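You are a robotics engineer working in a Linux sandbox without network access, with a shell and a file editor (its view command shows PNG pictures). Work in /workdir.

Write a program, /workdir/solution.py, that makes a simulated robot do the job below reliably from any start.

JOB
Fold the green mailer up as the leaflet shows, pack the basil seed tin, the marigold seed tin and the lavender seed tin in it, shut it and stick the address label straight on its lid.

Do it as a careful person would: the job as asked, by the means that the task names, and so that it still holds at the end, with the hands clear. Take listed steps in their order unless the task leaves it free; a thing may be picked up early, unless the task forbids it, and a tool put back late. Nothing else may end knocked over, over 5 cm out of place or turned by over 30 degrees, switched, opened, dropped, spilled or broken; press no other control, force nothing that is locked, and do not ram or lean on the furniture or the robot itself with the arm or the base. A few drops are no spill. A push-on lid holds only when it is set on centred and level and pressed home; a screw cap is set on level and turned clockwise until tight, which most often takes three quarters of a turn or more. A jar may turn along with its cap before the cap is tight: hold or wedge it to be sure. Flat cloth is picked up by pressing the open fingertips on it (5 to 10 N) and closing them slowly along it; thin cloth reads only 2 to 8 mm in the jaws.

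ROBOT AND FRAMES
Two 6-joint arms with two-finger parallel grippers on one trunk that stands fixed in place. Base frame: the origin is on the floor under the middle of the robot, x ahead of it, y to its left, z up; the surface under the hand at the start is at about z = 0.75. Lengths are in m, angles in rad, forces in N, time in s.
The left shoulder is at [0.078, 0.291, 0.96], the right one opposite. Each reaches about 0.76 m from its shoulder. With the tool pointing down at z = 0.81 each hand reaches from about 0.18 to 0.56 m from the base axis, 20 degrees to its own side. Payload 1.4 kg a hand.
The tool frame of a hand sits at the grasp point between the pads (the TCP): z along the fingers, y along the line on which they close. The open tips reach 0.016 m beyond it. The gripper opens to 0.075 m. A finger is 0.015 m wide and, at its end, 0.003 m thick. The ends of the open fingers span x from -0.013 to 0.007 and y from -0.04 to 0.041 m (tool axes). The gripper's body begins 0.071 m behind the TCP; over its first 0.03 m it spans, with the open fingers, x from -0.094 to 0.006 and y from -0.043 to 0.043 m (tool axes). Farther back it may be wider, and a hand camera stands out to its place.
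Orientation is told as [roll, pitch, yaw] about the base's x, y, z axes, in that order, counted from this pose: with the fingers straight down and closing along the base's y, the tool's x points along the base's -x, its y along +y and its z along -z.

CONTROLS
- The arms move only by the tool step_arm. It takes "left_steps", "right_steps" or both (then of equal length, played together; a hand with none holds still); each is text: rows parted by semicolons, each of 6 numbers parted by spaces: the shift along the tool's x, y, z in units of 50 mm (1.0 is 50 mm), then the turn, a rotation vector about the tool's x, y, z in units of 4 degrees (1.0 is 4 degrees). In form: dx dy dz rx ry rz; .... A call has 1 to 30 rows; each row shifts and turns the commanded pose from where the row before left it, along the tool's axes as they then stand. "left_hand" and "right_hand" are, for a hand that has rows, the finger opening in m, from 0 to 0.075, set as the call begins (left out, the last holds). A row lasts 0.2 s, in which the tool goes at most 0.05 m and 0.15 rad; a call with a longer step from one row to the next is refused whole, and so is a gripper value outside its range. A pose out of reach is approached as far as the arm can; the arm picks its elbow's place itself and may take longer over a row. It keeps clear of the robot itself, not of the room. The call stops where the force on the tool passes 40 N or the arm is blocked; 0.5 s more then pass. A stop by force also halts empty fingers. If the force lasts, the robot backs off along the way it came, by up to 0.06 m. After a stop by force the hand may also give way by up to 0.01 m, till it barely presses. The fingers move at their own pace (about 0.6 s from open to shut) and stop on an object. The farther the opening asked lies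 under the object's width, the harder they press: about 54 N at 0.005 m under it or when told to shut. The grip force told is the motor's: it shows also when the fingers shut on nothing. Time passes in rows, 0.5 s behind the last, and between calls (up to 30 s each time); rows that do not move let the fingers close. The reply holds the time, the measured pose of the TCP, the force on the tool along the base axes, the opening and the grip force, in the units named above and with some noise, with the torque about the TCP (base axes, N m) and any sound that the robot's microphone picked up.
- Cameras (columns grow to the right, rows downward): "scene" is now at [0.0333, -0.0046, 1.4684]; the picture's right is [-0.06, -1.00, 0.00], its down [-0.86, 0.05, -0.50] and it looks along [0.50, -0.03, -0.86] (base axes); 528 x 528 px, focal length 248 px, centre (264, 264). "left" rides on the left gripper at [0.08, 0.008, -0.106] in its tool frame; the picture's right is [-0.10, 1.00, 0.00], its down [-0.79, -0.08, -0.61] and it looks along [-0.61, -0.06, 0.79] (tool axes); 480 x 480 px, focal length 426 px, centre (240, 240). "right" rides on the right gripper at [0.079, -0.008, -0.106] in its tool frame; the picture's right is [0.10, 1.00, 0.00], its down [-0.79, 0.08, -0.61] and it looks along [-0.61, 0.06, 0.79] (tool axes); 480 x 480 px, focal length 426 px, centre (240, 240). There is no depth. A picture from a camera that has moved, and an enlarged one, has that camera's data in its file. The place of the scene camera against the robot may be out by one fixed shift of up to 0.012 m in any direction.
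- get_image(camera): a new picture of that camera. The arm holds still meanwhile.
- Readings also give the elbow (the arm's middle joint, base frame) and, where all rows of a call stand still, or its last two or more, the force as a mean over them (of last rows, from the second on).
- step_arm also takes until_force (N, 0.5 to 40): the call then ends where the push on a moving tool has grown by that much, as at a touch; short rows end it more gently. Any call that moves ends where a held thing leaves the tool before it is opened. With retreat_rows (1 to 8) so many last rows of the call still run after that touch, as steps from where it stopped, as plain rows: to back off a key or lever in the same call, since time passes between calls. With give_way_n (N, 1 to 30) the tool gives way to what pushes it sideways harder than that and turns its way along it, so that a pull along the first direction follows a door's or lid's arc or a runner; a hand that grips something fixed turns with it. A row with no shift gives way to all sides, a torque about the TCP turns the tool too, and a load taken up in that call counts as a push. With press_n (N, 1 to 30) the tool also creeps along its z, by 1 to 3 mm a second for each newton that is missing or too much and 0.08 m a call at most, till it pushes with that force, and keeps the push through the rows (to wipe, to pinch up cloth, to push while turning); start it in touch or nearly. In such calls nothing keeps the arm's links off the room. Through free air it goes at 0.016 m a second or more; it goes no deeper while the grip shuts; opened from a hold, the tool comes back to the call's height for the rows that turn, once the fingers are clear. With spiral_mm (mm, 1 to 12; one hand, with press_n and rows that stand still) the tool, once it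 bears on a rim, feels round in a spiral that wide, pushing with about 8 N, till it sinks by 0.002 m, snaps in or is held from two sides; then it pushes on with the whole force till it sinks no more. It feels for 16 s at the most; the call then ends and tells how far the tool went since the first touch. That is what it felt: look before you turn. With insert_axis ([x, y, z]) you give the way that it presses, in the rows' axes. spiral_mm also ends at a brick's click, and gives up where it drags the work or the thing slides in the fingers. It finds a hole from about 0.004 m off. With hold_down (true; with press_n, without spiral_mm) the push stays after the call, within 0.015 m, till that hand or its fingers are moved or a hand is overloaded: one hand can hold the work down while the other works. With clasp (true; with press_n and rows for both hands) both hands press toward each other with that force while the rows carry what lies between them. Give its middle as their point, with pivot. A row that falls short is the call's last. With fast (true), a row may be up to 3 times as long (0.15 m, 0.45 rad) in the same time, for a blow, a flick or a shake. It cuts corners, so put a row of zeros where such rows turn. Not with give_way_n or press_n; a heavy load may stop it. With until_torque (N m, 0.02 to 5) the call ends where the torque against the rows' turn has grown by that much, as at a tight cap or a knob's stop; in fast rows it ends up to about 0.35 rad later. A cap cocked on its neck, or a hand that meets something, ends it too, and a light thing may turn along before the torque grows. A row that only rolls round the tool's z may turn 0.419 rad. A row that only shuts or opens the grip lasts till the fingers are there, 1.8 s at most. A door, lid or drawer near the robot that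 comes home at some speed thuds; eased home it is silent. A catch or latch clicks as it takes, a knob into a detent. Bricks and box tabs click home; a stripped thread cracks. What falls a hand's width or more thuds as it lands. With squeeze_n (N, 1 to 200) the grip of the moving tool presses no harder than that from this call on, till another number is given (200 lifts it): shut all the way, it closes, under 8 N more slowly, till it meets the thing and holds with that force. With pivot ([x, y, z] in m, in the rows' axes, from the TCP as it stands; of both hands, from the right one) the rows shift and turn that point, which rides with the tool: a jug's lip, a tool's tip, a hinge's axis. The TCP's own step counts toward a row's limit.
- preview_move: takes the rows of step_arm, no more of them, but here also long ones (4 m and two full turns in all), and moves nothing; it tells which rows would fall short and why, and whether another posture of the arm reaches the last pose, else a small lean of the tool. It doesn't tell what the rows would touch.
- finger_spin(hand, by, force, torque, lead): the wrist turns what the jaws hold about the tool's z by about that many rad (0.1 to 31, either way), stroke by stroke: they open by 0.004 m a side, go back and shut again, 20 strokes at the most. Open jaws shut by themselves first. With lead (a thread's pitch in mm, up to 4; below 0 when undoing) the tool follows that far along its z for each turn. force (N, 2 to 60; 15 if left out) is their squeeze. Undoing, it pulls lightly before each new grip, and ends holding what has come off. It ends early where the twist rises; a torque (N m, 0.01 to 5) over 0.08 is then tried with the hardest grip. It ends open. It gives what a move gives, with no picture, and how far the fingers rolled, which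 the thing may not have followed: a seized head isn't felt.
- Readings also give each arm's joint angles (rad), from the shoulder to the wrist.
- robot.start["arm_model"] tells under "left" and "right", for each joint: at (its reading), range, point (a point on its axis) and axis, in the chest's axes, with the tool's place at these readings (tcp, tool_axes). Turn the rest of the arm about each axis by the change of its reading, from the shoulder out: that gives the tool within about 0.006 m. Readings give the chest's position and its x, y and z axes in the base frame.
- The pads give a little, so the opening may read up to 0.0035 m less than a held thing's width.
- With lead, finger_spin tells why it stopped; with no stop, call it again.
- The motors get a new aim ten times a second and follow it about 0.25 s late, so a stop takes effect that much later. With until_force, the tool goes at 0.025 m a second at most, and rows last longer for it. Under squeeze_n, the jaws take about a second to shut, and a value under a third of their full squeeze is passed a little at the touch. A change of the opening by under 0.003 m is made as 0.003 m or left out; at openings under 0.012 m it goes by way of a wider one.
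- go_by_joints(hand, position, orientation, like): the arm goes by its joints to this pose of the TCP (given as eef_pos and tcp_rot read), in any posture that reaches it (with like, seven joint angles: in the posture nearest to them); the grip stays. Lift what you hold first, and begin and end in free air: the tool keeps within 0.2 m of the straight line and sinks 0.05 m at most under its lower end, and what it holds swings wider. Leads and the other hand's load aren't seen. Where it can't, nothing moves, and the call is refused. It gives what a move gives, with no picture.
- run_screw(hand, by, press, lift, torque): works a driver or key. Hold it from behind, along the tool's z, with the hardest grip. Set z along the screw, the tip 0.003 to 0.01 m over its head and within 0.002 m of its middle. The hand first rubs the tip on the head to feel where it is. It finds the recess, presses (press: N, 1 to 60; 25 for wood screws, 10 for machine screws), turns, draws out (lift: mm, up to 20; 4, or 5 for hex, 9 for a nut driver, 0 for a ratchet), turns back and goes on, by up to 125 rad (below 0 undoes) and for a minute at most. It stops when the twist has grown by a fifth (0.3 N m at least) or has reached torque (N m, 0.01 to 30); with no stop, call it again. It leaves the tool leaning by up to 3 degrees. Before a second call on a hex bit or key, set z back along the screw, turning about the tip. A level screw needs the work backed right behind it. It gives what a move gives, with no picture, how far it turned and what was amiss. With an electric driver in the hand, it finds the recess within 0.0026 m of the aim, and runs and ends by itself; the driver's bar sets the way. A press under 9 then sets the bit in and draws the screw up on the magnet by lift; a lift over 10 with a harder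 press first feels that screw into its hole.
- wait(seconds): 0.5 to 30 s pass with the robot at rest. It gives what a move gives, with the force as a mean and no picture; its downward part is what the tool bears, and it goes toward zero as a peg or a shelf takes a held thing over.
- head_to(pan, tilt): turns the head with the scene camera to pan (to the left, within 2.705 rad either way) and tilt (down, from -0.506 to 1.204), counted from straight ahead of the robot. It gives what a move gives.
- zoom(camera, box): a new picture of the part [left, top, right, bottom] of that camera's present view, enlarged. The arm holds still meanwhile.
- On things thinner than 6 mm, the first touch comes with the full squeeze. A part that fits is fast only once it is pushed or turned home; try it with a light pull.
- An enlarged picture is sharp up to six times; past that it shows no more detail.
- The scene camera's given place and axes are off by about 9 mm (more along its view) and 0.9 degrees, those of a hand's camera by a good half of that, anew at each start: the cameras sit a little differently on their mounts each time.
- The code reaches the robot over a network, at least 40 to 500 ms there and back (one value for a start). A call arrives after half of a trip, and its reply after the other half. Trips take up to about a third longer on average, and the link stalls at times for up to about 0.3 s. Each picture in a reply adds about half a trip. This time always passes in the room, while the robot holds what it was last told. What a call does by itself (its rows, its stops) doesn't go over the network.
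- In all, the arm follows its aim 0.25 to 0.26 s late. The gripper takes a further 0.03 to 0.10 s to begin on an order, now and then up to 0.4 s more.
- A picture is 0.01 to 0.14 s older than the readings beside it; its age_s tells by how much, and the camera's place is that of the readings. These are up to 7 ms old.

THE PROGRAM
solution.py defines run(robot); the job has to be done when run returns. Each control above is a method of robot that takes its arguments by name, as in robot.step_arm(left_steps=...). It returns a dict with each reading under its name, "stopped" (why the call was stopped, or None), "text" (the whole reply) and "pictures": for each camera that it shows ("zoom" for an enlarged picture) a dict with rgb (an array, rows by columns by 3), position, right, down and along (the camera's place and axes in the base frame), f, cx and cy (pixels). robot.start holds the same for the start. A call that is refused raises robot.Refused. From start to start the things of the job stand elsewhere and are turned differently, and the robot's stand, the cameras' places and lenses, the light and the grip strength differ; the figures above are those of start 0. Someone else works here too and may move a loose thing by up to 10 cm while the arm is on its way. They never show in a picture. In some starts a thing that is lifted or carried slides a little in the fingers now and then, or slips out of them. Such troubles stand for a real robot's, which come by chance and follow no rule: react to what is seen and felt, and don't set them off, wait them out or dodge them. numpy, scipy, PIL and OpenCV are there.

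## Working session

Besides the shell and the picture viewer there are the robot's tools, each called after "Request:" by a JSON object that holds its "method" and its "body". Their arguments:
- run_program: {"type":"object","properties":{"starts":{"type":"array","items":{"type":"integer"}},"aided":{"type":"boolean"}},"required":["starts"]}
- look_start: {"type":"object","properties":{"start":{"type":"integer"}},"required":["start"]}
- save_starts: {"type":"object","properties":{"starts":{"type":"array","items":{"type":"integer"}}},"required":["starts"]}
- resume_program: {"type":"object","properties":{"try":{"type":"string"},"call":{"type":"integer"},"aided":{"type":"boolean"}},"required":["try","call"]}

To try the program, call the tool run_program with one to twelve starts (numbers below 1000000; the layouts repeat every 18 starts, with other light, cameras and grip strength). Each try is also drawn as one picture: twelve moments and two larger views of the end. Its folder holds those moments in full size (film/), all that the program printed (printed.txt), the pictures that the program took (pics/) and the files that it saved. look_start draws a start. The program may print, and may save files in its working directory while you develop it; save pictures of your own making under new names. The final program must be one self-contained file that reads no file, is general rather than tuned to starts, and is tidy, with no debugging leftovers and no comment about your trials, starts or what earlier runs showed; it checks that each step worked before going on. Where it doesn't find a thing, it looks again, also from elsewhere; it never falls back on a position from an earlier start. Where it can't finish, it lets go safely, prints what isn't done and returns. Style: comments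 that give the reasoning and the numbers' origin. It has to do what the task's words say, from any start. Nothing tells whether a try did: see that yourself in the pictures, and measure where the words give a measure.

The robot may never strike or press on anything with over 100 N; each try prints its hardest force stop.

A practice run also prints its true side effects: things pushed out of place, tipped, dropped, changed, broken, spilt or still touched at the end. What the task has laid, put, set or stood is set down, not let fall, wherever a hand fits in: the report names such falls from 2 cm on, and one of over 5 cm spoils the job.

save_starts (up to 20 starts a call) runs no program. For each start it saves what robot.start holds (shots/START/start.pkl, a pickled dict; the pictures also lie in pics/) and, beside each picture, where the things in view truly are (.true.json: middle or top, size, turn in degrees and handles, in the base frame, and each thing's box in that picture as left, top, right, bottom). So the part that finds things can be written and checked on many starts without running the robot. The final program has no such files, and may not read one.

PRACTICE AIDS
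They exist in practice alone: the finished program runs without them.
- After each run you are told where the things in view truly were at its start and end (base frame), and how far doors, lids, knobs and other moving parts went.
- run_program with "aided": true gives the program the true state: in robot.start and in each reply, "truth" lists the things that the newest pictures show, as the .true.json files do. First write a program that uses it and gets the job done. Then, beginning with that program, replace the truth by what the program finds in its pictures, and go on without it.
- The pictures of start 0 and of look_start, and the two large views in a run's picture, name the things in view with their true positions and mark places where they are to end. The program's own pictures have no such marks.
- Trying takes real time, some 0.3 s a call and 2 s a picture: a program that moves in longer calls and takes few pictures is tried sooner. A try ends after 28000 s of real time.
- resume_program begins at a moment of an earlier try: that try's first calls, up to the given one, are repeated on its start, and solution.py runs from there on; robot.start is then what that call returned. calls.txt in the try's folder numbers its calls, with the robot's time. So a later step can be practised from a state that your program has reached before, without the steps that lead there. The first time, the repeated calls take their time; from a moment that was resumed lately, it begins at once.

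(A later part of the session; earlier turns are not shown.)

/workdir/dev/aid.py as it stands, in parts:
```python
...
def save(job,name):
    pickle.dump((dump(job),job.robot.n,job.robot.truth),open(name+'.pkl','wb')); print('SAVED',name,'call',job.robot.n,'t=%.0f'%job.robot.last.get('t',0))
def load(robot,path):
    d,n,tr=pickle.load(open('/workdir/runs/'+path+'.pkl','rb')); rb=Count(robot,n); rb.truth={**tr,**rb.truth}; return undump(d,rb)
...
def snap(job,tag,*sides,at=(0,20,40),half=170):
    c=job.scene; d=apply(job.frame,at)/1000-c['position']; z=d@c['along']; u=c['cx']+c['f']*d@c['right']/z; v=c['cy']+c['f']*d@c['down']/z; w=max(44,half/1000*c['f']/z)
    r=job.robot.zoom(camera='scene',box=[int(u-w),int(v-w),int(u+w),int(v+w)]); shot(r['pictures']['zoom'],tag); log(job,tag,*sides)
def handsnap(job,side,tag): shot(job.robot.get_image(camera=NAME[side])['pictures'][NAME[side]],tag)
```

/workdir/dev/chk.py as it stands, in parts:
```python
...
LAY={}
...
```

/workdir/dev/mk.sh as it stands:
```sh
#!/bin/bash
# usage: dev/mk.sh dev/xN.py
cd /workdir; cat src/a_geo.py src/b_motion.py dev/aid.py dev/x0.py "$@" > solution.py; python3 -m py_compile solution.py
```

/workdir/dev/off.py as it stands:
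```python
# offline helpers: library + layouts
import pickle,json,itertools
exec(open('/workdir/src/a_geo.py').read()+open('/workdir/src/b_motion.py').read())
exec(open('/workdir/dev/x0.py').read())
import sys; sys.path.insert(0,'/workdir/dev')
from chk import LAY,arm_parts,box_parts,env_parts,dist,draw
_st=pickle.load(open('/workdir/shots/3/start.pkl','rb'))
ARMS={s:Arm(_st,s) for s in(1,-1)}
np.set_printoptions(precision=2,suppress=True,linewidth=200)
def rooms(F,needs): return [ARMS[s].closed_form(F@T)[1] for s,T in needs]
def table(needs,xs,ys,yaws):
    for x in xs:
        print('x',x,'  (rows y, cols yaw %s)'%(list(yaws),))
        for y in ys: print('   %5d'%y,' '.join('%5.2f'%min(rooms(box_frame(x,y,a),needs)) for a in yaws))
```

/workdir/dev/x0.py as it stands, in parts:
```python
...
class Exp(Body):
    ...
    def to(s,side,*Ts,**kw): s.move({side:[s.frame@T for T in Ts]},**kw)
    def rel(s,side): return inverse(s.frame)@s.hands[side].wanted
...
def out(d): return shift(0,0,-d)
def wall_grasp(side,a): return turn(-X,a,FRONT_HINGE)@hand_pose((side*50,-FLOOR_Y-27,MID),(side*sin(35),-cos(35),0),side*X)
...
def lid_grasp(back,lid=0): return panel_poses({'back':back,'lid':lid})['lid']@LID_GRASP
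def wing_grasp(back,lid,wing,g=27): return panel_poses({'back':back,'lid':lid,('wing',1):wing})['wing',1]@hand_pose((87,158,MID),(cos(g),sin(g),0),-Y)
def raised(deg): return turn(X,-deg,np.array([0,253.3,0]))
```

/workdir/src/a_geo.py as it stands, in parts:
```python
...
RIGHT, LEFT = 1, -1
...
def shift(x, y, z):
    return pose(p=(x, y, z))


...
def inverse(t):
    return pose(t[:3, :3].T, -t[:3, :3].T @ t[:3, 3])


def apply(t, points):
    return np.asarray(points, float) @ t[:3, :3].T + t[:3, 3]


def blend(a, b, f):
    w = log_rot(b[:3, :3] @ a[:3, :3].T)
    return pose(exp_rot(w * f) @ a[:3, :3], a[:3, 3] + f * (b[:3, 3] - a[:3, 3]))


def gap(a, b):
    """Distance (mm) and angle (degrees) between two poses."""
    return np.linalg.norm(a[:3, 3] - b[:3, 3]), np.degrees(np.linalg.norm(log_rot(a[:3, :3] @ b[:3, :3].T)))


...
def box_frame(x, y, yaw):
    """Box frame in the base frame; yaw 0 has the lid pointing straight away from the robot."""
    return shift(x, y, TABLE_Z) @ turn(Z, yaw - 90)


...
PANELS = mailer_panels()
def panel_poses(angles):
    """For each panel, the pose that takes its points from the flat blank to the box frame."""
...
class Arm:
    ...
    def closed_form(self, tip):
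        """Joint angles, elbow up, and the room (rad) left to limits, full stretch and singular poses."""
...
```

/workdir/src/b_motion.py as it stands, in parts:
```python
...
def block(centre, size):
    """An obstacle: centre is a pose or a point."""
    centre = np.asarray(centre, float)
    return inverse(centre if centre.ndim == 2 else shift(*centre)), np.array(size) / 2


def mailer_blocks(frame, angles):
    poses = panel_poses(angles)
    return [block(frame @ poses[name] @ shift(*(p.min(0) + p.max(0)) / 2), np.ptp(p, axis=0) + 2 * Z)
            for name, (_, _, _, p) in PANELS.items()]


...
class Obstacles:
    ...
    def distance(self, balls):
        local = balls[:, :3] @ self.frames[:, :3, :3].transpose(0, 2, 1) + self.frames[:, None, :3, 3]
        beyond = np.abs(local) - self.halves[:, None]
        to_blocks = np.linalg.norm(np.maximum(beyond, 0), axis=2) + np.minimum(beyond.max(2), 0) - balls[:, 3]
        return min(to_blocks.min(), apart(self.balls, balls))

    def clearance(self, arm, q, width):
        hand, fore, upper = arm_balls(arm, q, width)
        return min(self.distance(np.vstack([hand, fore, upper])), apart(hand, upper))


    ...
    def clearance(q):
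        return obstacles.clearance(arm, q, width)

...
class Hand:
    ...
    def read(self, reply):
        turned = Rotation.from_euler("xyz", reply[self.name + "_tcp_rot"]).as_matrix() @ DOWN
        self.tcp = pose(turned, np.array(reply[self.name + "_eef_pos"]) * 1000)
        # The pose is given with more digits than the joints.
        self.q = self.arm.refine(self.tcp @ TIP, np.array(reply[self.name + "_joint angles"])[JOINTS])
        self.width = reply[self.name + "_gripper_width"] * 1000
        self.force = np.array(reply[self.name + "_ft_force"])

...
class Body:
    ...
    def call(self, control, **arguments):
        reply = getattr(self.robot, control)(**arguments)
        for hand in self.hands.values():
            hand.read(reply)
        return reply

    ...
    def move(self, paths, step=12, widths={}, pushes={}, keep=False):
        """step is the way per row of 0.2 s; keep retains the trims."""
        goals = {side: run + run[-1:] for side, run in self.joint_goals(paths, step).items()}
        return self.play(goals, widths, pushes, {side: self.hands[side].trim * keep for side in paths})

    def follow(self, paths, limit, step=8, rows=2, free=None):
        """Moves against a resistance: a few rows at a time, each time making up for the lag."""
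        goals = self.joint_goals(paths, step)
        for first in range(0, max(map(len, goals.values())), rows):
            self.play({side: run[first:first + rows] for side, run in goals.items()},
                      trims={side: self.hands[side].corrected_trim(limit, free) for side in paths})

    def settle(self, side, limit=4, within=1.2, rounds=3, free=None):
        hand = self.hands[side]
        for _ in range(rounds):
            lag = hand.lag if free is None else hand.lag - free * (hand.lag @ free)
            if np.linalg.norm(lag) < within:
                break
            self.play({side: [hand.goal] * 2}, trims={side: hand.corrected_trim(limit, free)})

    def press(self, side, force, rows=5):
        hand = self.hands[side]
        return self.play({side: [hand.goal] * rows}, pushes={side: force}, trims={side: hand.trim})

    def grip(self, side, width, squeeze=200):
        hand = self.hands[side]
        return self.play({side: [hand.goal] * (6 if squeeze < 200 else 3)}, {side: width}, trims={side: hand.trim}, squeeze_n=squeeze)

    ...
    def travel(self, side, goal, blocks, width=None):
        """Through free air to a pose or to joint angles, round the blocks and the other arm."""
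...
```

```bash
cd /workdir; cat > /tmp/t.py <<'EOF'
exec(open('/workdir/dev/off.py').read())
up=raised(13)
def best(N,x,y): return max((round(min(rooms(box_frame(x,y,a),N)),2),a) for a in range(-60,1,4))
for g in (10,20,27):
  W=lambda *a:wing_grasp(*a,g=g)
  for nm,N in (('start',[(LEFT,up@wall_grasp(LEFT,85)),(RIGHT,up@W(0,0,45)),(RIGHT,shift(40,0,0)@up@W(0,0,45))]),('mid',[(LEFT,wall_grasp(LEFT,86)),(RIGHT,W(25,0,40)),(RIGHT,W(55,0,20))]),('end',[(LEFT,wall_grasp(LEFT,86)),(RIGHT,W(90,-5,0)),(RIGHT,W(140,-55,0)),(RIGHT,W(85,-20,0)@out(40))])):
    print('g',g,nm)
    for x in(300,360,400,430): print('   ',x,*['%5.2f/%3d'%best(N,x,y) for y in(-200,-140,-80,-20,40)])
EOF
python3 /tmp/t.py
```

```text
g 10 start
    300  0.35/-36  0.49/-32  0.48/-20  0.46/-12  0.45/ -8
    360  0.02/-28  0.32/-32  0.46/-28  0.45/-20  0.44/-16
    400 -0.39/-28  0.14/-28  0.31/-28  0.40/-24  0.36/-24
    430 -0.58/-28 -0.32/-28  0.16/-28  0.20/-28  0.21/-24
g 10 mid
    300  0.15/  0  0.20/-36  0.27/-24  0.36/-16  0.47/-12
    360  0.25/-48  0.32/-40  0.39/-32  0.47/-24  0.57/-20
    400  0.23/-40  0.38/-44  0.46/-36  0.50/-28  0.52/-20
    430  0.21/-36  0.40/-40  0.44/-32  0.46/-24  0.49/-20
g 10 end
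    300 -0.20/-52 -0.07/-36 -0.06/-16 -0.07/  0  0.02/-12
    360 -0.06/-44 -0.06/-28 -0.06/-32  0.01/-24  0.07/-20
    400 -0.07/-28 -0.06/-24 -0.03/-32  0.08/-28  0.13/-24
    430 -0.07/-32 -0.00/-44  0.05/-36  0.09/-28  0.18/-24
g 20 start
    300  0.16/-40  0.37/-40  0.43/-32  0.40/-24  0.37/-16
    360 -0.34/-36  0.17/-36  0.29/-32  0.38/-28  0.37/-24
    400 -0.53/-32 -0.29/-36  0.12/-32  0.23/-32  0.29/-28
    430 -0.75/-32 -0.49/-36 -0.25/-36  0.10/-32  0.11/-32
g 20 mid
    300  0.28/ -4  0.30/-40  0.36/-28  0.44/-24  0.54/-20
    360  0.31/-48  0.40/-44  0.46/-36  0.51/-28  0.54/-20
    400  0.30/-40  0.39/-40  0.46/-36  0.50/-28  0.52/-20
    430  0.27/-32  0.41/-40  0.44/-32  0.46/-28  0.49/-20
g 20 end
    300  0.10/-44  0.11/-20  0.10/ -4  0.10/  0  0.16/-20
    360  0.11/-40  0.10/-20  0.10/ -8  0.14/-28  0.27/-28
    400  0.10/-28  0.10/-20  0.15/-40  0.24/-36  0.28/-28
    430  0.10/-28  0.13/-48  0.21/-44  0.25/-36  0.27/-28
g 27 start
    300  0.05/-44  0.27/-44  0.39/-40  0.35/-32  0.33/-24
    360 -0.43/-40  0.04/-40  0.19/-40  0.29/-36  0.30/-28
    400 -0.61/-36 -0.38/-40 -0.03/-36  0.15/-36  0.22/-32
    430 -0.84/-36 -0.58/-40 -0.34/-40 -0.12/-40  0.02/-36
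g 27 mid
    300  0.35/-16  0.38/-44  0.43/-32  0.49/-24  0.58/-24
    360  0.37/-48  0.43/-44  0.48/-36  0.52/-28  0.54/-20
    400  0.36/-40  0.43/-40  0.46/-36  0.50/-28  0.52/-20
    430  0.34/-32  0.44/-40  0.46/-32  0.47/-24  0.49/-20
g 27 end
    300  0.22/-36  0.22/-20  0.22/ -8  0.21/  0  0.25/-20
    360  0.22/-32  0.22/-20  0.21/-12  0.22/-28  0.33/-28
    400  0.22/-32  0.20/-20  0.23/-40  0.30/-36  0.32/-28
    430  0.21/-32  0.19/-24  0.24/-40  0.27/-36  0.29/-28
```

```bash
cd /workdir; sed -i 's/def wing_grasp(back,lid,wing,g=27)/def wing_grasp(back,lid,wing,g=22)/' dev/x0.py; cat >> dev/x0.py <<'EOF'
def sweep(f,*keys,n=6):
    K=np.array(keys,float); P=[f(*(K[i]+(K[i+1]-K[i])*t)) for i in range(len(K)-1) for t in np.linspace(0,1,n+1)[1:]]
    return {s:[p[s] for p in P] for s in P[0]}
EOF
cat > dev/x4.py <<'EOF'
def run(robot):
    j=load(robot,'024_start3/s3'); j.to(LEFT,wall_grasp(LEFT,84))
    F=box_frame(360,-40,-32); up=raised(14)
    j.move({LEFT:[shift(0,0,6)@F@wall_grasp(LEFT,84),F@up@wall_grasp(LEFT,88)]}); j.frame=F; j.settle(LEFT); snap(j,'lifted',LEFT,half=250,at=(0,60,30))
    W=up@wing_grasp(0,0,42)
    j.travel(RIGHT,F@shift(50,0,15)@W,j.room+mailer_blocks(F@up,{'front':85}),54)
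    j.to(RIGHT,shift(35,0,0)@W); j.settle(RIGHT); j.to(RIGHT,W,keep=True); snap(j,'straddle',RIGHT,half=250,at=(0,60,30)); handsnap(j,RIGHT,'R')
    j.grip(RIGHT,0); snap(j,'pinch',RIGHT,half=250,at=(0,60,30)); handsnap(j,RIGHT,'R')
    def both(r,b,l,w): return {LEFT:F@raised(r)@wall_grasp(LEFT,87),RIGHT:F@raised(r)@wing_grasp(b,l,w)}
    j.follow(sweep(both,(14,0,0,42),(0,35,0,35)),limit=6,step=12); snap(j,'down',LEFT,RIGHT)
    save(j,'s4')
    j.follow(sweep(both,(0,35,0,35),(0,90,-5,0)),limit=10,step=12); snap(j,'b90',LEFT,RIGHT)
    j.follow(sweep(both,(0,90,-5,0),(0,115,-30,0),n=3),limit=10); snap(j,'b115',LEFT,RIGHT)
    j.follow(sweep(both,(0,115,-30,0),(0,140,-55,0),n=3),limit=12); snap(j,'b140',LEFT,RIGHT)
    j.settle(RIGHT,limit=12); j.call('wait',seconds=10); snap(j,'b140',LEFT,RIGHT)
    j.move(sweep(both,(0,140,-55,0),(0,86,-20,0))); snap(j,'b88',LEFT,RIGHT)
    j.grip(RIGHT,40); j.to(RIGHT,j.rel(RIGHT)@out(60)); snap(j,'off',LEFT,RIGHT)
    save(j,'s5')
EOF
dev/mk.sh dev/x4.py
```

```text
(no output)
```

Request:
{"method": "resume_program", "body": {"try": "runs/024_start3", "call": 65, "aided": true}}

```text
start 3: the program crashed; ended at 121 s after 18 calls; force stops 0; side effects: sp mailer front is still touched; picture: runs/027_start3/film.png
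truly, at the start (base frame, m): green mailer middle [0.461, -0.066, 0.751], turned -93.0 degrees; basil seed tin middle [0.474, 0.274, 0.782], turned -87.0 degrees; green mailer inside top [0.465, -0.066, 0.752], turned -93.0 degrees; marigold seed tin middle [0.478, 0.198, 0.782], turned -87.0 degrees; lavender seed tin middle [0.55, 0.278, 0.782], turned -87.0 degrees; address label middle [0.524, -0.42, 0.825], turned -90.0 degrees; label feeder middle [0.56, -0.42, 0.787], turned -90.0 degrees; green mailer right inner wall middle [0.453, -0.231, 0.751], turned to 0.0 degrees (shut 90.0, open 0.0); green mailer right front ear middle [0.379, -0.168, 0.751], turned to -0.0 degrees (shut 90.0, open 0.0); green mailer right wall top middle [0.454, -0.204, 0.751], turned to 0.0 degrees (shut 90.0, open 0.0); seed tin tray middle [0.514, 0.238, 0.765], turned -87.0 degrees; green mailer right outer wall middle [0.455, -0.177, 0.751], turned to -0.0 degrees (shut 90.0, open 0.0); tomato seed tin middle [0.554, 0.202, 0.782], turned -87.0 degrees; green mailer right back ear middle [0.532, -0.176, 0.751], turned to 0.0 degrees (shut 90.0, open 0.0)
truly, at the end (base frame, m): green mailer middle [0.366, -0.04, 0.803], turned -122.0 degrees; basil seed tin middle [0.474, 0.274, 0.782], turned -87.0 degrees; green mailer inside top [0.369, -0.042, 0.803], turned -122.0 degrees; marigold seed tin middle [0.478, 0.198, 0.782], turned -87.0 degrees; lavender seed tin middle [0.55, 0.278, 0.782], turned -87.0 degrees; address label middle [0.524, -0.42, 0.825], turned -90.0 degrees; green mailer right lid wing middle [0.445, -0.203, 0.769], turned to 0.5 degrees (shut 90.0, open 0.0); green mailer left front ear middle [0.381, 0.076, 0.84], turned to -4.4 degrees (shut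 90.0, open 0.0); green mailer front wall middle [0.326, -0.015, 0.84], turned to 87.6 degrees (shut 90.0, open 0.0); green mailer left outer wall middle [0.425, 0.054, 0.804], turned to 0.3 degrees (shut 90.0, open 0.0); green mailer right back ear middle [0.372, -0.17, 0.784], turned to 0.4 degrees (shut 90.0, open 0.0); green mailer lid middle [0.495, -0.121, 0.77], turned to 1.4 degrees (shut 90.0, open 0.0); green mailer tuck flap middle [0.556, -0.16, 0.756], turned to 0.0 degrees (shut 90.0, open 0.0); green mailer left inner wall middle [0.454, 0.1, 0.805], turned to -0.0 degrees (shut 90.0, open 0.0); green mailer left back ear middle [0.486, 0.01, 0.787], turned to 0.2 degrees (shut 90.0, open 0.0); green mailer back wall middle [0.431, -0.081, 0.785], turned to 1.4 degrees (shut 90.0, open 0.0)
truly, parts that move: green mailer right inner wall turns from 90 (shut) to 0 (open) degrees: 0 at the start, 0 to 0 on the way, 0 at the end; green mailer right front ear turns from 90 (shut) to 0 (open) degrees: -0 at the start, -4.5 to -0 on the way, -4.5 at the end; green mailer right wall top turns from 90 (shut) to 0 (open) degrees: 0 at the start, 0 to 0 on the way, 0 at the end; green mailer right outer wall turns from 90 (shut) to 0 (open) degrees: -0 at the start, -0 to 0.4 on the way, 0.4 at the end; green mailer right back ear turns from 90 (shut) to 0 (open) degrees: 0 at the start, 0 to 0.4 on the way, 0.4 at the end; green mailer left front ear turns from 90 (shut) to 0 (open) degrees: -4.4 at the start, -4.4 to -4.4 on the way, -4.4 at the end; green mailer front wall turns from 90 (shut) to 0 (open) degrees: 51.7 at the start, 51.7 to 88.6 on the way, 87.6 at the end; green mailer left outer wall turns from 90 (shut) to 0 (open) degrees: 0.3 at the start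, 0.3 to 0.3 on the way, 0.3 at the end
lifted L p=[-50 -40  99] lag=[0 1 3] rot=0 F=[-1  0  0] w=1.4 | Rfe=-4 front=88 Lfe=-4 | box [-4 10 57] yaw -32 tilt 14
straddle R p=[ 97 181  54] lag=[-12 -18 -24] rot=3 F=[ 3 -4  5] w=54.0 | Rfe=-4 front=89 Lfe=-4 | box [-3 10 57] yaw -32 tilt 14
pinch R p=[ 96 181  54] lag=[-12 -19 -24] rot=3 F=[ 3 -3  4] w=0.0 | Rfe=-4 front=89 Lfe=-4 | box [-3 10 57] yaw -32 tilt 14
Traceback (most recent call last):
  File "solution.py", line 618, in run
    j.follow(sweep(both,(14,0,0,42),(0,35,0,35)),limit=6,step=12); snap(j,'down',LEFT,RIGHT)
    ~~~~~~~~^^^^^^^^^^^^^^^^^^^^^^^^^^^^^^^^^^^^^^^^^^^^^^^^^^^^^
  File "solution.py", line 485, in follow
    self.play({side: run[first:first + rows] for side, run in goals.items()},
    ~~~~~~~~~^^^^^^^^^^^^^^^^^^^^^^^^^^^^^^^^^^^^^^^^^^^^^^^^^^^^^^^^^^^^^^^^
  File "solution.py", line 462, in play
    raise Trouble(f"a move was stopped: {reply['stopped']}")
<run_path>.Trouble: a move was stopped: stopped in row 2 (right hand): the arm was blocked; the commanded pose is now the measured one
```

View /workdir/runs/027_start3/m0.png

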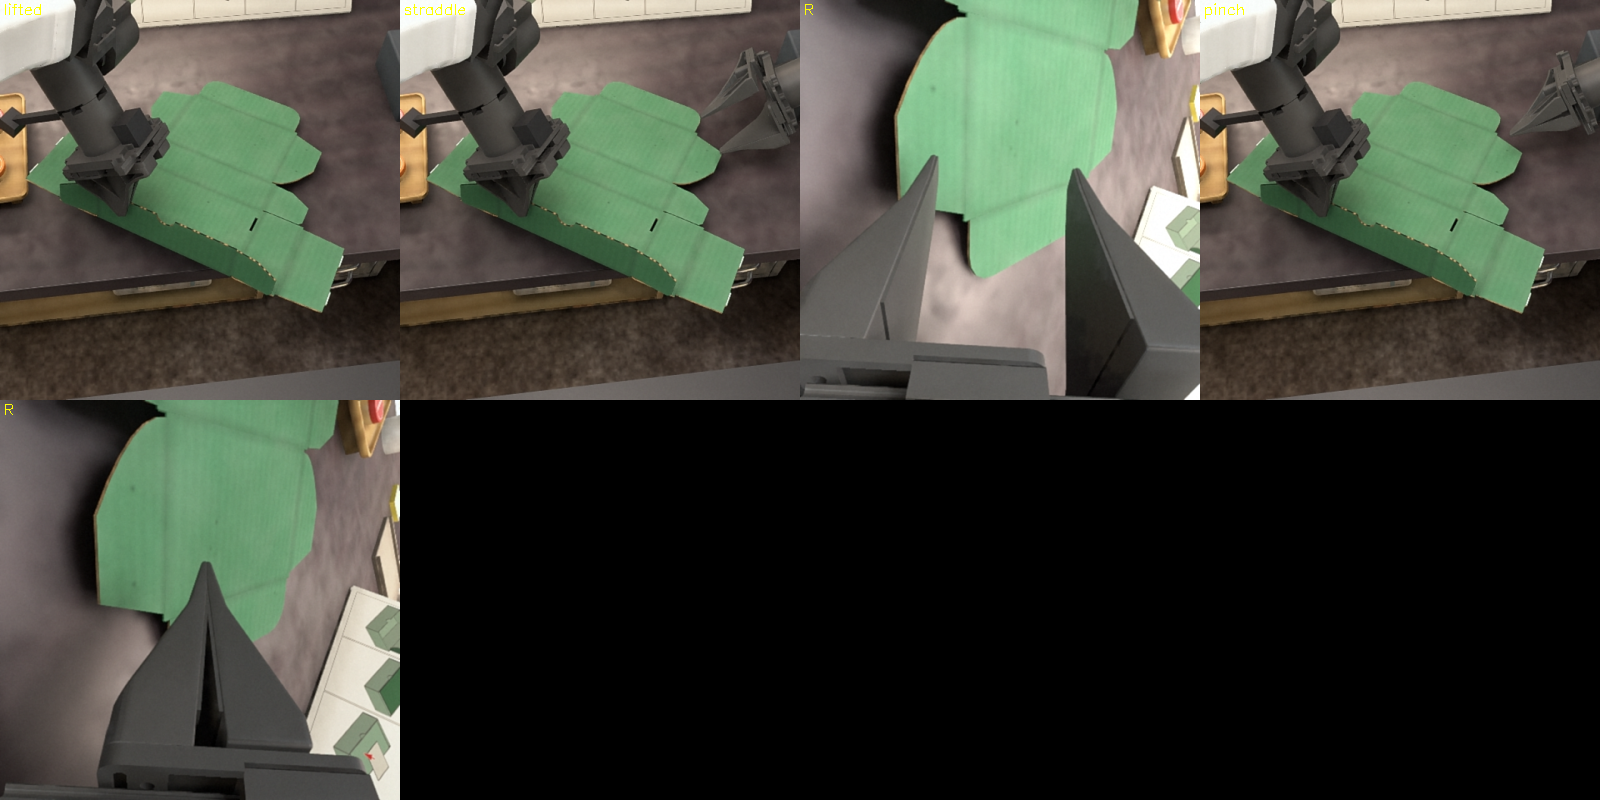

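```bash
cd /workdir; cat >> dev/x0.py <<'EOF'
def card_points(angles,lift=np.eye(4)):
    poses=panel_poses(angles); P=[]
    for name,(_,_,_,o) in PANELS.items():
        P.append(apply(lift@poses[name],np.vstack([o,(o+np.roll(o,1,0))/2])))
    return np.vstack(P)
def best_frame(j,needs,card,near,support=30,extra=None):
    things=Obstacles(j.room[1:]); balls=np.c_[card,np.zeros(len(card))]; mid=card.mean(0)
    def score(p,least):
        F=box_frame(*p); d,a=gap(F,near); cost=d/1500+a/400
        s=min(1,(apply(F,mid)[0]-j.edge)/support)
        if extra: s=min(s,extra(F))
        Q=[]
        for side,T,w in needs:
            if s-cost<=least: return -9
            q,room=j.hands[side].arm.closed_form(F@T); s=min(s,room/.3); Q.append(q)
        balls[:,:3]=apply(F,card); s=min(s,things.distance(balls)/20)
        for (side,T,w),q in zip(needs,Q):
            if s-cost<=least: return -9
            a=j.hands[side].arm; s=min(s,things.clearance(a,q-a.offset,w)/25)
        return s-cost
    rng=np.random.default_rng(0); best=np.array([near[0,3],near[1,3],np.degrees(np.arctan2(-near[0,0],-near[1,0]))*-1]); top=score(best,-9)
    for k in range(2500):
        p=rng.uniform((j.edge-20,-280,-60),(480,120,60)) if k<1500 else best+rng.normal(size=3)*(15,15,4)*rng.uniform(.2,1.5)
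        s=score(p,top)
        if s>top: best,top=p,s
    print('   frame',np.round(best),'score %.2f'%top)
    return box_frame(*best)
EOF
cat > /tmp/t.py <<'EOF'
exec(open('/workdir/dev/off.py').read())
class J: pass
def mk(s):
    j=J(); L=LAY[s]; e=j.edge=L['edge']; j.hands={k:J() for k in ARMS}
    for k in ARMS: j.hands[k].arm=ARMS[k]
    j.room=[block((e+500,0,700),(1000,3000,100)),block((*L['tray'],770),(176,176,42)),block((L['label'][0]+23,L['label'][1],787),(145,120,76)),block((e+480,0,900),(140,1000,400)),block((0,0,700),(90,90,1400))]
    j.frame=box_frame(e+85,L['box'][1],L['box'][2]); return j
import time
up=raised(14)
for s in LAY:
    j=mk(s); t=time.time(); print(s,j.edge,end='')
    F=best_frame(j,[(LEFT,up@wall_grasp(LEFT,85),2),(RIGHT,up@wing_grasp(0,0,42),54),(RIGHT,shift(40,0,10)@up@wing_grasp(0,0,42),54)],card_points({'front':85},up),j.frame)
    print('      ',end='');F=best_frame(j,[(LEFT,wall_grasp(LEFT,86),2)]+[(RIGHT,T,2) for T in(wing_grasp(50,0,25),wing_grasp(90,-5,0),wing_grasp(140,-55,0),wing_grasp(85,-20,0)@out(40))],card_points({'front':85,'back':50}),F)
print(time.time()-t)
EOF
python3 /tmp/t.py | paste - -
```

```text
0 260.0   frame [241. -19. -39.] score 0.87	         frame [405. -10. -35.] score 0.81
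1 259.0   frame [244. -13. -39.] score 0.76	         frame [403.  -4. -35.] score 0.83
2 259.0   frame [247. -13. -40.] score 0.93	         frame [402. -10. -36.] score 0.81
3 309.0   frame [290.  17. -18.] score 0.87	         frame [296. 134. -11.] score 0.90
4 209.0   frame [ 209. -181.  -46.] score 0.87	         frame [ 328. -176.  -41.] score 0.40
5 259.0   frame [ 273. -147.  -44.] score 0.91	         frame [ 453. -106.  -46.] score 0.57
6 309   frame [291. -31. -43.] score 0.80	         frame [360.  44. -27.] score 0.89
7 309.0   frame [289. -66. -42.] score 0.90	         frame [410. -21. -37.] score 0.80
8 359   frame [327. 103. -17.] score 0.78	         frame [346. 112. -17.] score 0.99
9 158.0   frame [167. -33.  -7.] score 0.87	         frame [178. -29.   1.] score 0.47
10 259.0   frame [249.  41. -40.] score 0.87	         frame [375.  35. -31.] score 0.89
11 209.0   frame [262.  77. -10.] score 0.90	         frame [335.  66. -24.] score 0.92
12 309.0   frame [ 300. -110.  -40.] score 0.91	         frame [436. -80. -43.] score 0.66
13 209.0   frame [ 247. -136.  -48.] score 0.92	         frame [ 315. -151.  -35.] score 0.42
14 209.0   frame [222. -97. -44.] score 0.81	         frame [419. -69. -42.] score 0.60
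15 209.0   frame [236. -91. -46.] score 0.85	         frame [419. -69. -42.] score 0.61
16 298.0   frame [300. -97. -42.] score 0.83	         frame [288.  98. -17.] score 0.81
17 359.0   frame [ 334. -100.  -37.] score 0.85	         frame [ 440. -101.  -46.] score 0.62
0.9908978939056396	
```

```bash
cd /workdir; cat > dev/x4.py <<'EOF'
def run(robot):
    j=load(robot,'024_start3/s3'); j.to(LEFT,wall_grasp(LEFT,84)); up=raised(14)
    j.room[2]=block((547,-420,787),(145,120,76))
    W=up@wing_grasp(0,0,42)
    F=best_frame(j,[(LEFT,up@wall_grasp(LEFT,85),2),(RIGHT,W,54),(RIGHT,shift(40,0,10)@W,54)],card_points({'front':85},up),j.frame,support=45)
    j.move({LEFT:[j.frame@up@wall_grasp(LEFT,86),F@up@wall_grasp(LEFT,86)]}); j.frame=F; j.settle(LEFT); snap(j,'lifted',LEFT,half=250,at=(0,60,30))
    d=apply(inverse(F@up),np.array(j.robot.truth['green mailer']['centre'])*1000); print(d); W=up@shift(d[0],d[1],0)@wing_grasp(0,0,42)
    j.travel(RIGHT,F@shift(45,0,15)@W,j.room+mailer_blocks(F@up,{'front':85}),54)
    j.to(RIGHT,shift(35,0,0)@W); j.settle(RIGHT); j.to(RIGHT,W,keep=True); snap(j,'straddle',RIGHT,half=250,at=(0,60,30)); handsnap(j,RIGHT,'R')
    j.grip(RIGHT,0); snap(j,'pinch',RIGHT,half=250,at=(0,60,30)); handsnap(j,RIGHT,'R')
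    F2=best_frame(j,[(LEFT,wall_grasp(LEFT,86),2)]+[(RIGHT,T,2) for T in(wing_grasp(50,0,25),wing_grasp(90,-5,0),wing_grasp(140,-55,0),wing_grasp(85,-20,0)@out(40))],card_points({'front':85,'back':50}),F)
    D=shift(d[0],d[1],0)
    def both(f,r,b,l,w): return {LEFT:blend(F,F2,f)@raised(r)@wall_grasp(LEFT,87),RIGHT:blend(F,F2,f)@raised(r)@D@wing_grasp(b,l,w)}
    j.follow(sweep(both,(0,14,0,0,42),(0,10,45,0,30)),limit=5,step=12); snap(j,'b45',LEFT,RIGHT)
    j.move(sweep(both,(0,10,45,0,30),(1,10,55,0,25),(1,0,55,0,25))); j.frame=F2; snap(j,'down',LEFT,RIGHT); j.press(LEFT,-6*Z)
    save(j,'s4')
    def one(b,l,w): return {RIGHT:F2@D@wing_grasp(b,l,w)}
    j.follow(sweep(one,(55,0,25),(90,-5,0)),limit=10,step=12); snap(j,'b90',LEFT,RIGHT)
    j.follow(sweep(one,(90,-5,0),(115,-30,0),n=3),limit=10); snap(j,'b115',LEFT,RIGHT)
    j.follow(sweep(one,(115,-30,0),(140,-55,0),n=3),limit=12); snap(j,'b140',LEFT,RIGHT)
    j.settle(RIGHT,limit=12); j.call('wait',seconds=10); snap(j,'b140',LEFT,RIGHT)
    j.move(sweep(one,(140,-55,0),(86,-20,0))); snap(j,'b88',LEFT,RIGHT)
    j.grip(RIGHT,40); j.to(RIGHT,j.rel(RIGHT)@out(50)); snap(j,'off',LEFT,RIGHT)
    save(j,'s5')
EOF
dev/mk.sh dev/x4.py
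```

```text
(no output)
```

Request:
{"method": "resume_program", "body": {"try": "runs/024_start3", "call": 65, "aided": true}}

```text
start 3: the program ran to its end; ended at 167 s after 49 calls; force stops 0; side effects: sp mailer front is still touched; picture: runs/028_start3/film.png
truly, at the start (base frame, m): green mailer middle [0.461, -0.066, 0.751], turned -93.0 degrees; basil seed tin middle [0.474, 0.274, 0.782], turned -87.0 degrees; green mailer inside top [0.465, -0.066, 0.752], turned -93.0 degrees; marigold seed tin middle [0.478, 0.198, 0.782], turned -87.0 degrees; lavender seed tin middle [0.55, 0.278, 0.782], turned -87.0 degrees; address label middle [0.524, -0.42, 0.825], turned -90.0 degrees; label feeder middle [0.56, -0.42, 0.787], turned -90.0 degrees; green mailer right inner wall middle [0.453, -0.231, 0.751], turned to 0.0 degrees (shut 90.0, open 0.0); green mailer right front ear middle [0.379, -0.168, 0.751], turned to -0.0 degrees (shut 90.0, open 0.0); green mailer right wall top middle [0.454, -0.204, 0.751], turned to 0.0 degrees (shut 90.0, open 0.0); seed tin tray middle [0.514, 0.238, 0.765], turned -87.0 degrees; green mailer right outer wall middle [0.455, -0.177, 0.751], turned to -0.0 degrees (shut 90.0, open 0.0); tomato seed tin middle [0.554, 0.202, 0.782], turned -87.0 degrees; green mailer right back ear middle [0.532, -0.176, 0.751], turned to 0.0 degrees (shut 90.0, open 0.0)
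truly, at the end (base frame, m): green mailer middle [0.282, 0.139, 0.747], turned -103.0 degrees; basil seed tin middle [0.491, 0.328, 0.782], turned -101.0 degrees; green mailer inside top [0.286, 0.138, 0.748], turned -103.0 degrees; marigold seed tin middle [0.477, 0.253, 0.782], turned -101.0 degrees; lavender seed tin middle [0.566, 0.314, 0.782], turned -101.0 degrees; address label middle [0.524, -0.42, 0.825], turned -90.0 degrees; green mailer left front ear middle [0.252, 0.255, 0.765], turned to -4.4 degrees (shut 90.0, open 0.0); green mailer front wall middle [0.23, 0.15, 0.764], turned to 97.4 degrees (shut 90.0, open 0.0); green mailer left outer wall middle [0.306, 0.247, 0.749], turned to 1.0 degrees (shut 90.0, open 0.0); green mailer left wall top middle [0.312, 0.274, 0.75], turned to -0.0 degrees (shut 90.0, open 0.0); green mailer left inner wall middle [0.318, 0.3, 0.752], turned to -0.0 degrees (shut 90.0, open 0.0); green mailer right back ear middle [0.333, 0.018, 0.753], turned to 0.4 degrees (shut 90.0, open 0.0); green mailer right lid wing middle [0.414, 0.011, 0.757], turned to -0.8 degrees (shut 90.0, open 0.0); green mailer left back ear middle [0.38, 0.226, 0.757], turned to 0.2 degrees (shut 90.0, open 0.0); green mailer back wall middle [0.358, 0.122, 0.755], turned to -3.3 degrees (shut 90.0, open 0.0); green mailer right front ear middle [0.205, 0.047, 0.761], turned to -4.5 degrees (shut 90.0, open 0.0)
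truly, parts that move: green mailer right inner wall turns from 90 (shut) to 0 (open) degrees: 0 at the start, 0 to 0 on the way, -0 at the end; green mailer right front ear turns from 90 (shut) to 0 (open) degrees: -0 at the start, -4.5 to -0 on the way, -4.5 at the end; green mailer right wall top turns from 90 (shut) to 0 (open) degrees: 0 at the start, 0 to 0 on the way, -0 at the end; green mailer right outer wall turns from 90 (shut) to 0 (open) degrees: -0 at the start, -0 to 0.4 on the way, 0.4 at the end; green mailer right back ear turns from 90 (shut) to 0 (open) degrees: 0 at the start, 0 to 0.4 on the way, 0.4 at the end; green mailer left front ear turns from 90 (shut) to 0 (open) degrees: -4.4 at the start, -4.4 to -4.4 on the way, -4.4 at the end; green mailer front wall turns from 90 (shut) to 0 (open) degrees: 51.7 at the start, 51.7 to 97.4 on the way, 97.4 at the end; green mailer left outer wall turns from 90 (shut) to 0 (open) degrees: 0.3 at the start, 0.3 to 1 on the way, 1 at the end
   frame [294.  18. -19.] score 0.87
lifted L p=[-50 -40 102] lag=[0 0 0] rot=0 F=[ 0 -1 -1] w=1.4 | Rfe=-4 back=2 front=85 Lfe=-4 | box [-4 12 60] yaw -20 tilt 16
[-3.5243728   4.45903148 -0.20620395]
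straddle R p=[ 85 175  41] lag=[ -4  -8 -11] rot=1 F=[ 6 -2  9] w=53.6 | Rfe=-4 back=2 front=84 Lfe=-4 lid=2 | box [-3 12 61] yaw -20 tilt 16
pinch R p=[ 77 168  25] lag=[ 4 -1  5] rot=1 F=[ 2 -1  3] w=0.0 | Rfe=-4 back=2 front=84 Lfe=-4 lid=2 | box [-3 12 61] yaw -20 tilt 16
   frame [296. 134. -11.] score 0.90
b45 L p=[-50 -47  81] lag=[0 1 0] rot=0 F=[ 0  2 -2] w=1.4 R p=[ 82 144  98] lag=[0 0 0] rot=0 F=[0 2 1] w=0.0 | Rfe=-4 back=2 front=86 Lfe=-4 lid=2 | box [-4  6 42] yaw -19 tilt 12
down L p=[-49 -62  25] lag=[-1  7  3] rot=2 F=[ 1 -1  2] w=1.4 R p=[ 82 114  86] lag=[1 1 2] rot=1 F=[ 0  1 -1] w=0.0 | Rfe=-4 back=-2 front=92 Lfe=-4 | box [ 4 -5  1] yaw -13 tilt 3
SAVED s4 call 91 t=135
b90 L p=[-53 -71  19] lag=[ 3 15  9] rot=3 F=[2 1 2] w=1.4 R p=[ 83  64 108] lag=[ 1 -2 -3] rot=0 F=[-2  1 -2] w=0.0 | Rfe=-4 back=-3 front=97 Lfe=-4 | box [ -1 -13  -3] yaw -13 tilt 7
b115 L p=[-53 -71  19] lag=[ 3 15  9] rot=3 F=[1 0 2] w=1.4 R p=[ 82  42 102] lag=[ 2  0 -1] rot=0 F=[-2  2  0] w=0.0 | Rfe=-4 back=-3 front=97 Lfe=-4 | box [ -1 -13  -3] yaw -13 tilt 7
b140 L p=[-53 -71  19] lag=[ 3 15  9] rot=3 F=[1 1 1] w=1.4 R p=[83 26 88] lag=[ 0 -2  0] rot=0 F=[0 1 1] w=0.0 | Rfe=-4 back=-3 front=97 Lfe=-4 | box [ -1 -13  -3] yaw -13 tilt 7
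b140 L p=[-54 -72  18] lag=[ 4 16 10] rot=3 F=[1 0 1] w=1.4 R p=[85 22 86] lag=[-1  2  1] rot=1 F=[ 0 -1  0] w=0.0 | Rfe=-4 back=-3 front=97 Lfe=-4 | box [ -2 -14  -3] yaw -13 tilt 7
b88 L p=[-54 -72  18] lag=[ 4 16 10] rot=3 F=[1 0 1] w=1.4 R p=[85 85 99] lag=[-1 -1  2] rot=1 F=[ 2 -2  1] w=0.0 | Rfe=-4 back=-3 front=97 Lfe=-4 | box [ -2 -14  -3] yaw -13 tilt 7
off L p=[-54 -72  18] lag=[ 4 17 10] rot=3 F=[1 0 2] w=1.4 R p=[129  94 117] lag=[ 0 -3  0] rot=1 F=[ 0  3 -1] w=40.0 | Rfe=-4 back=-3 front=97 Lfe=-4 | box [ -2 -14  -3] yaw -13 tilt 7
SAVED s5 call 114 t=166
```

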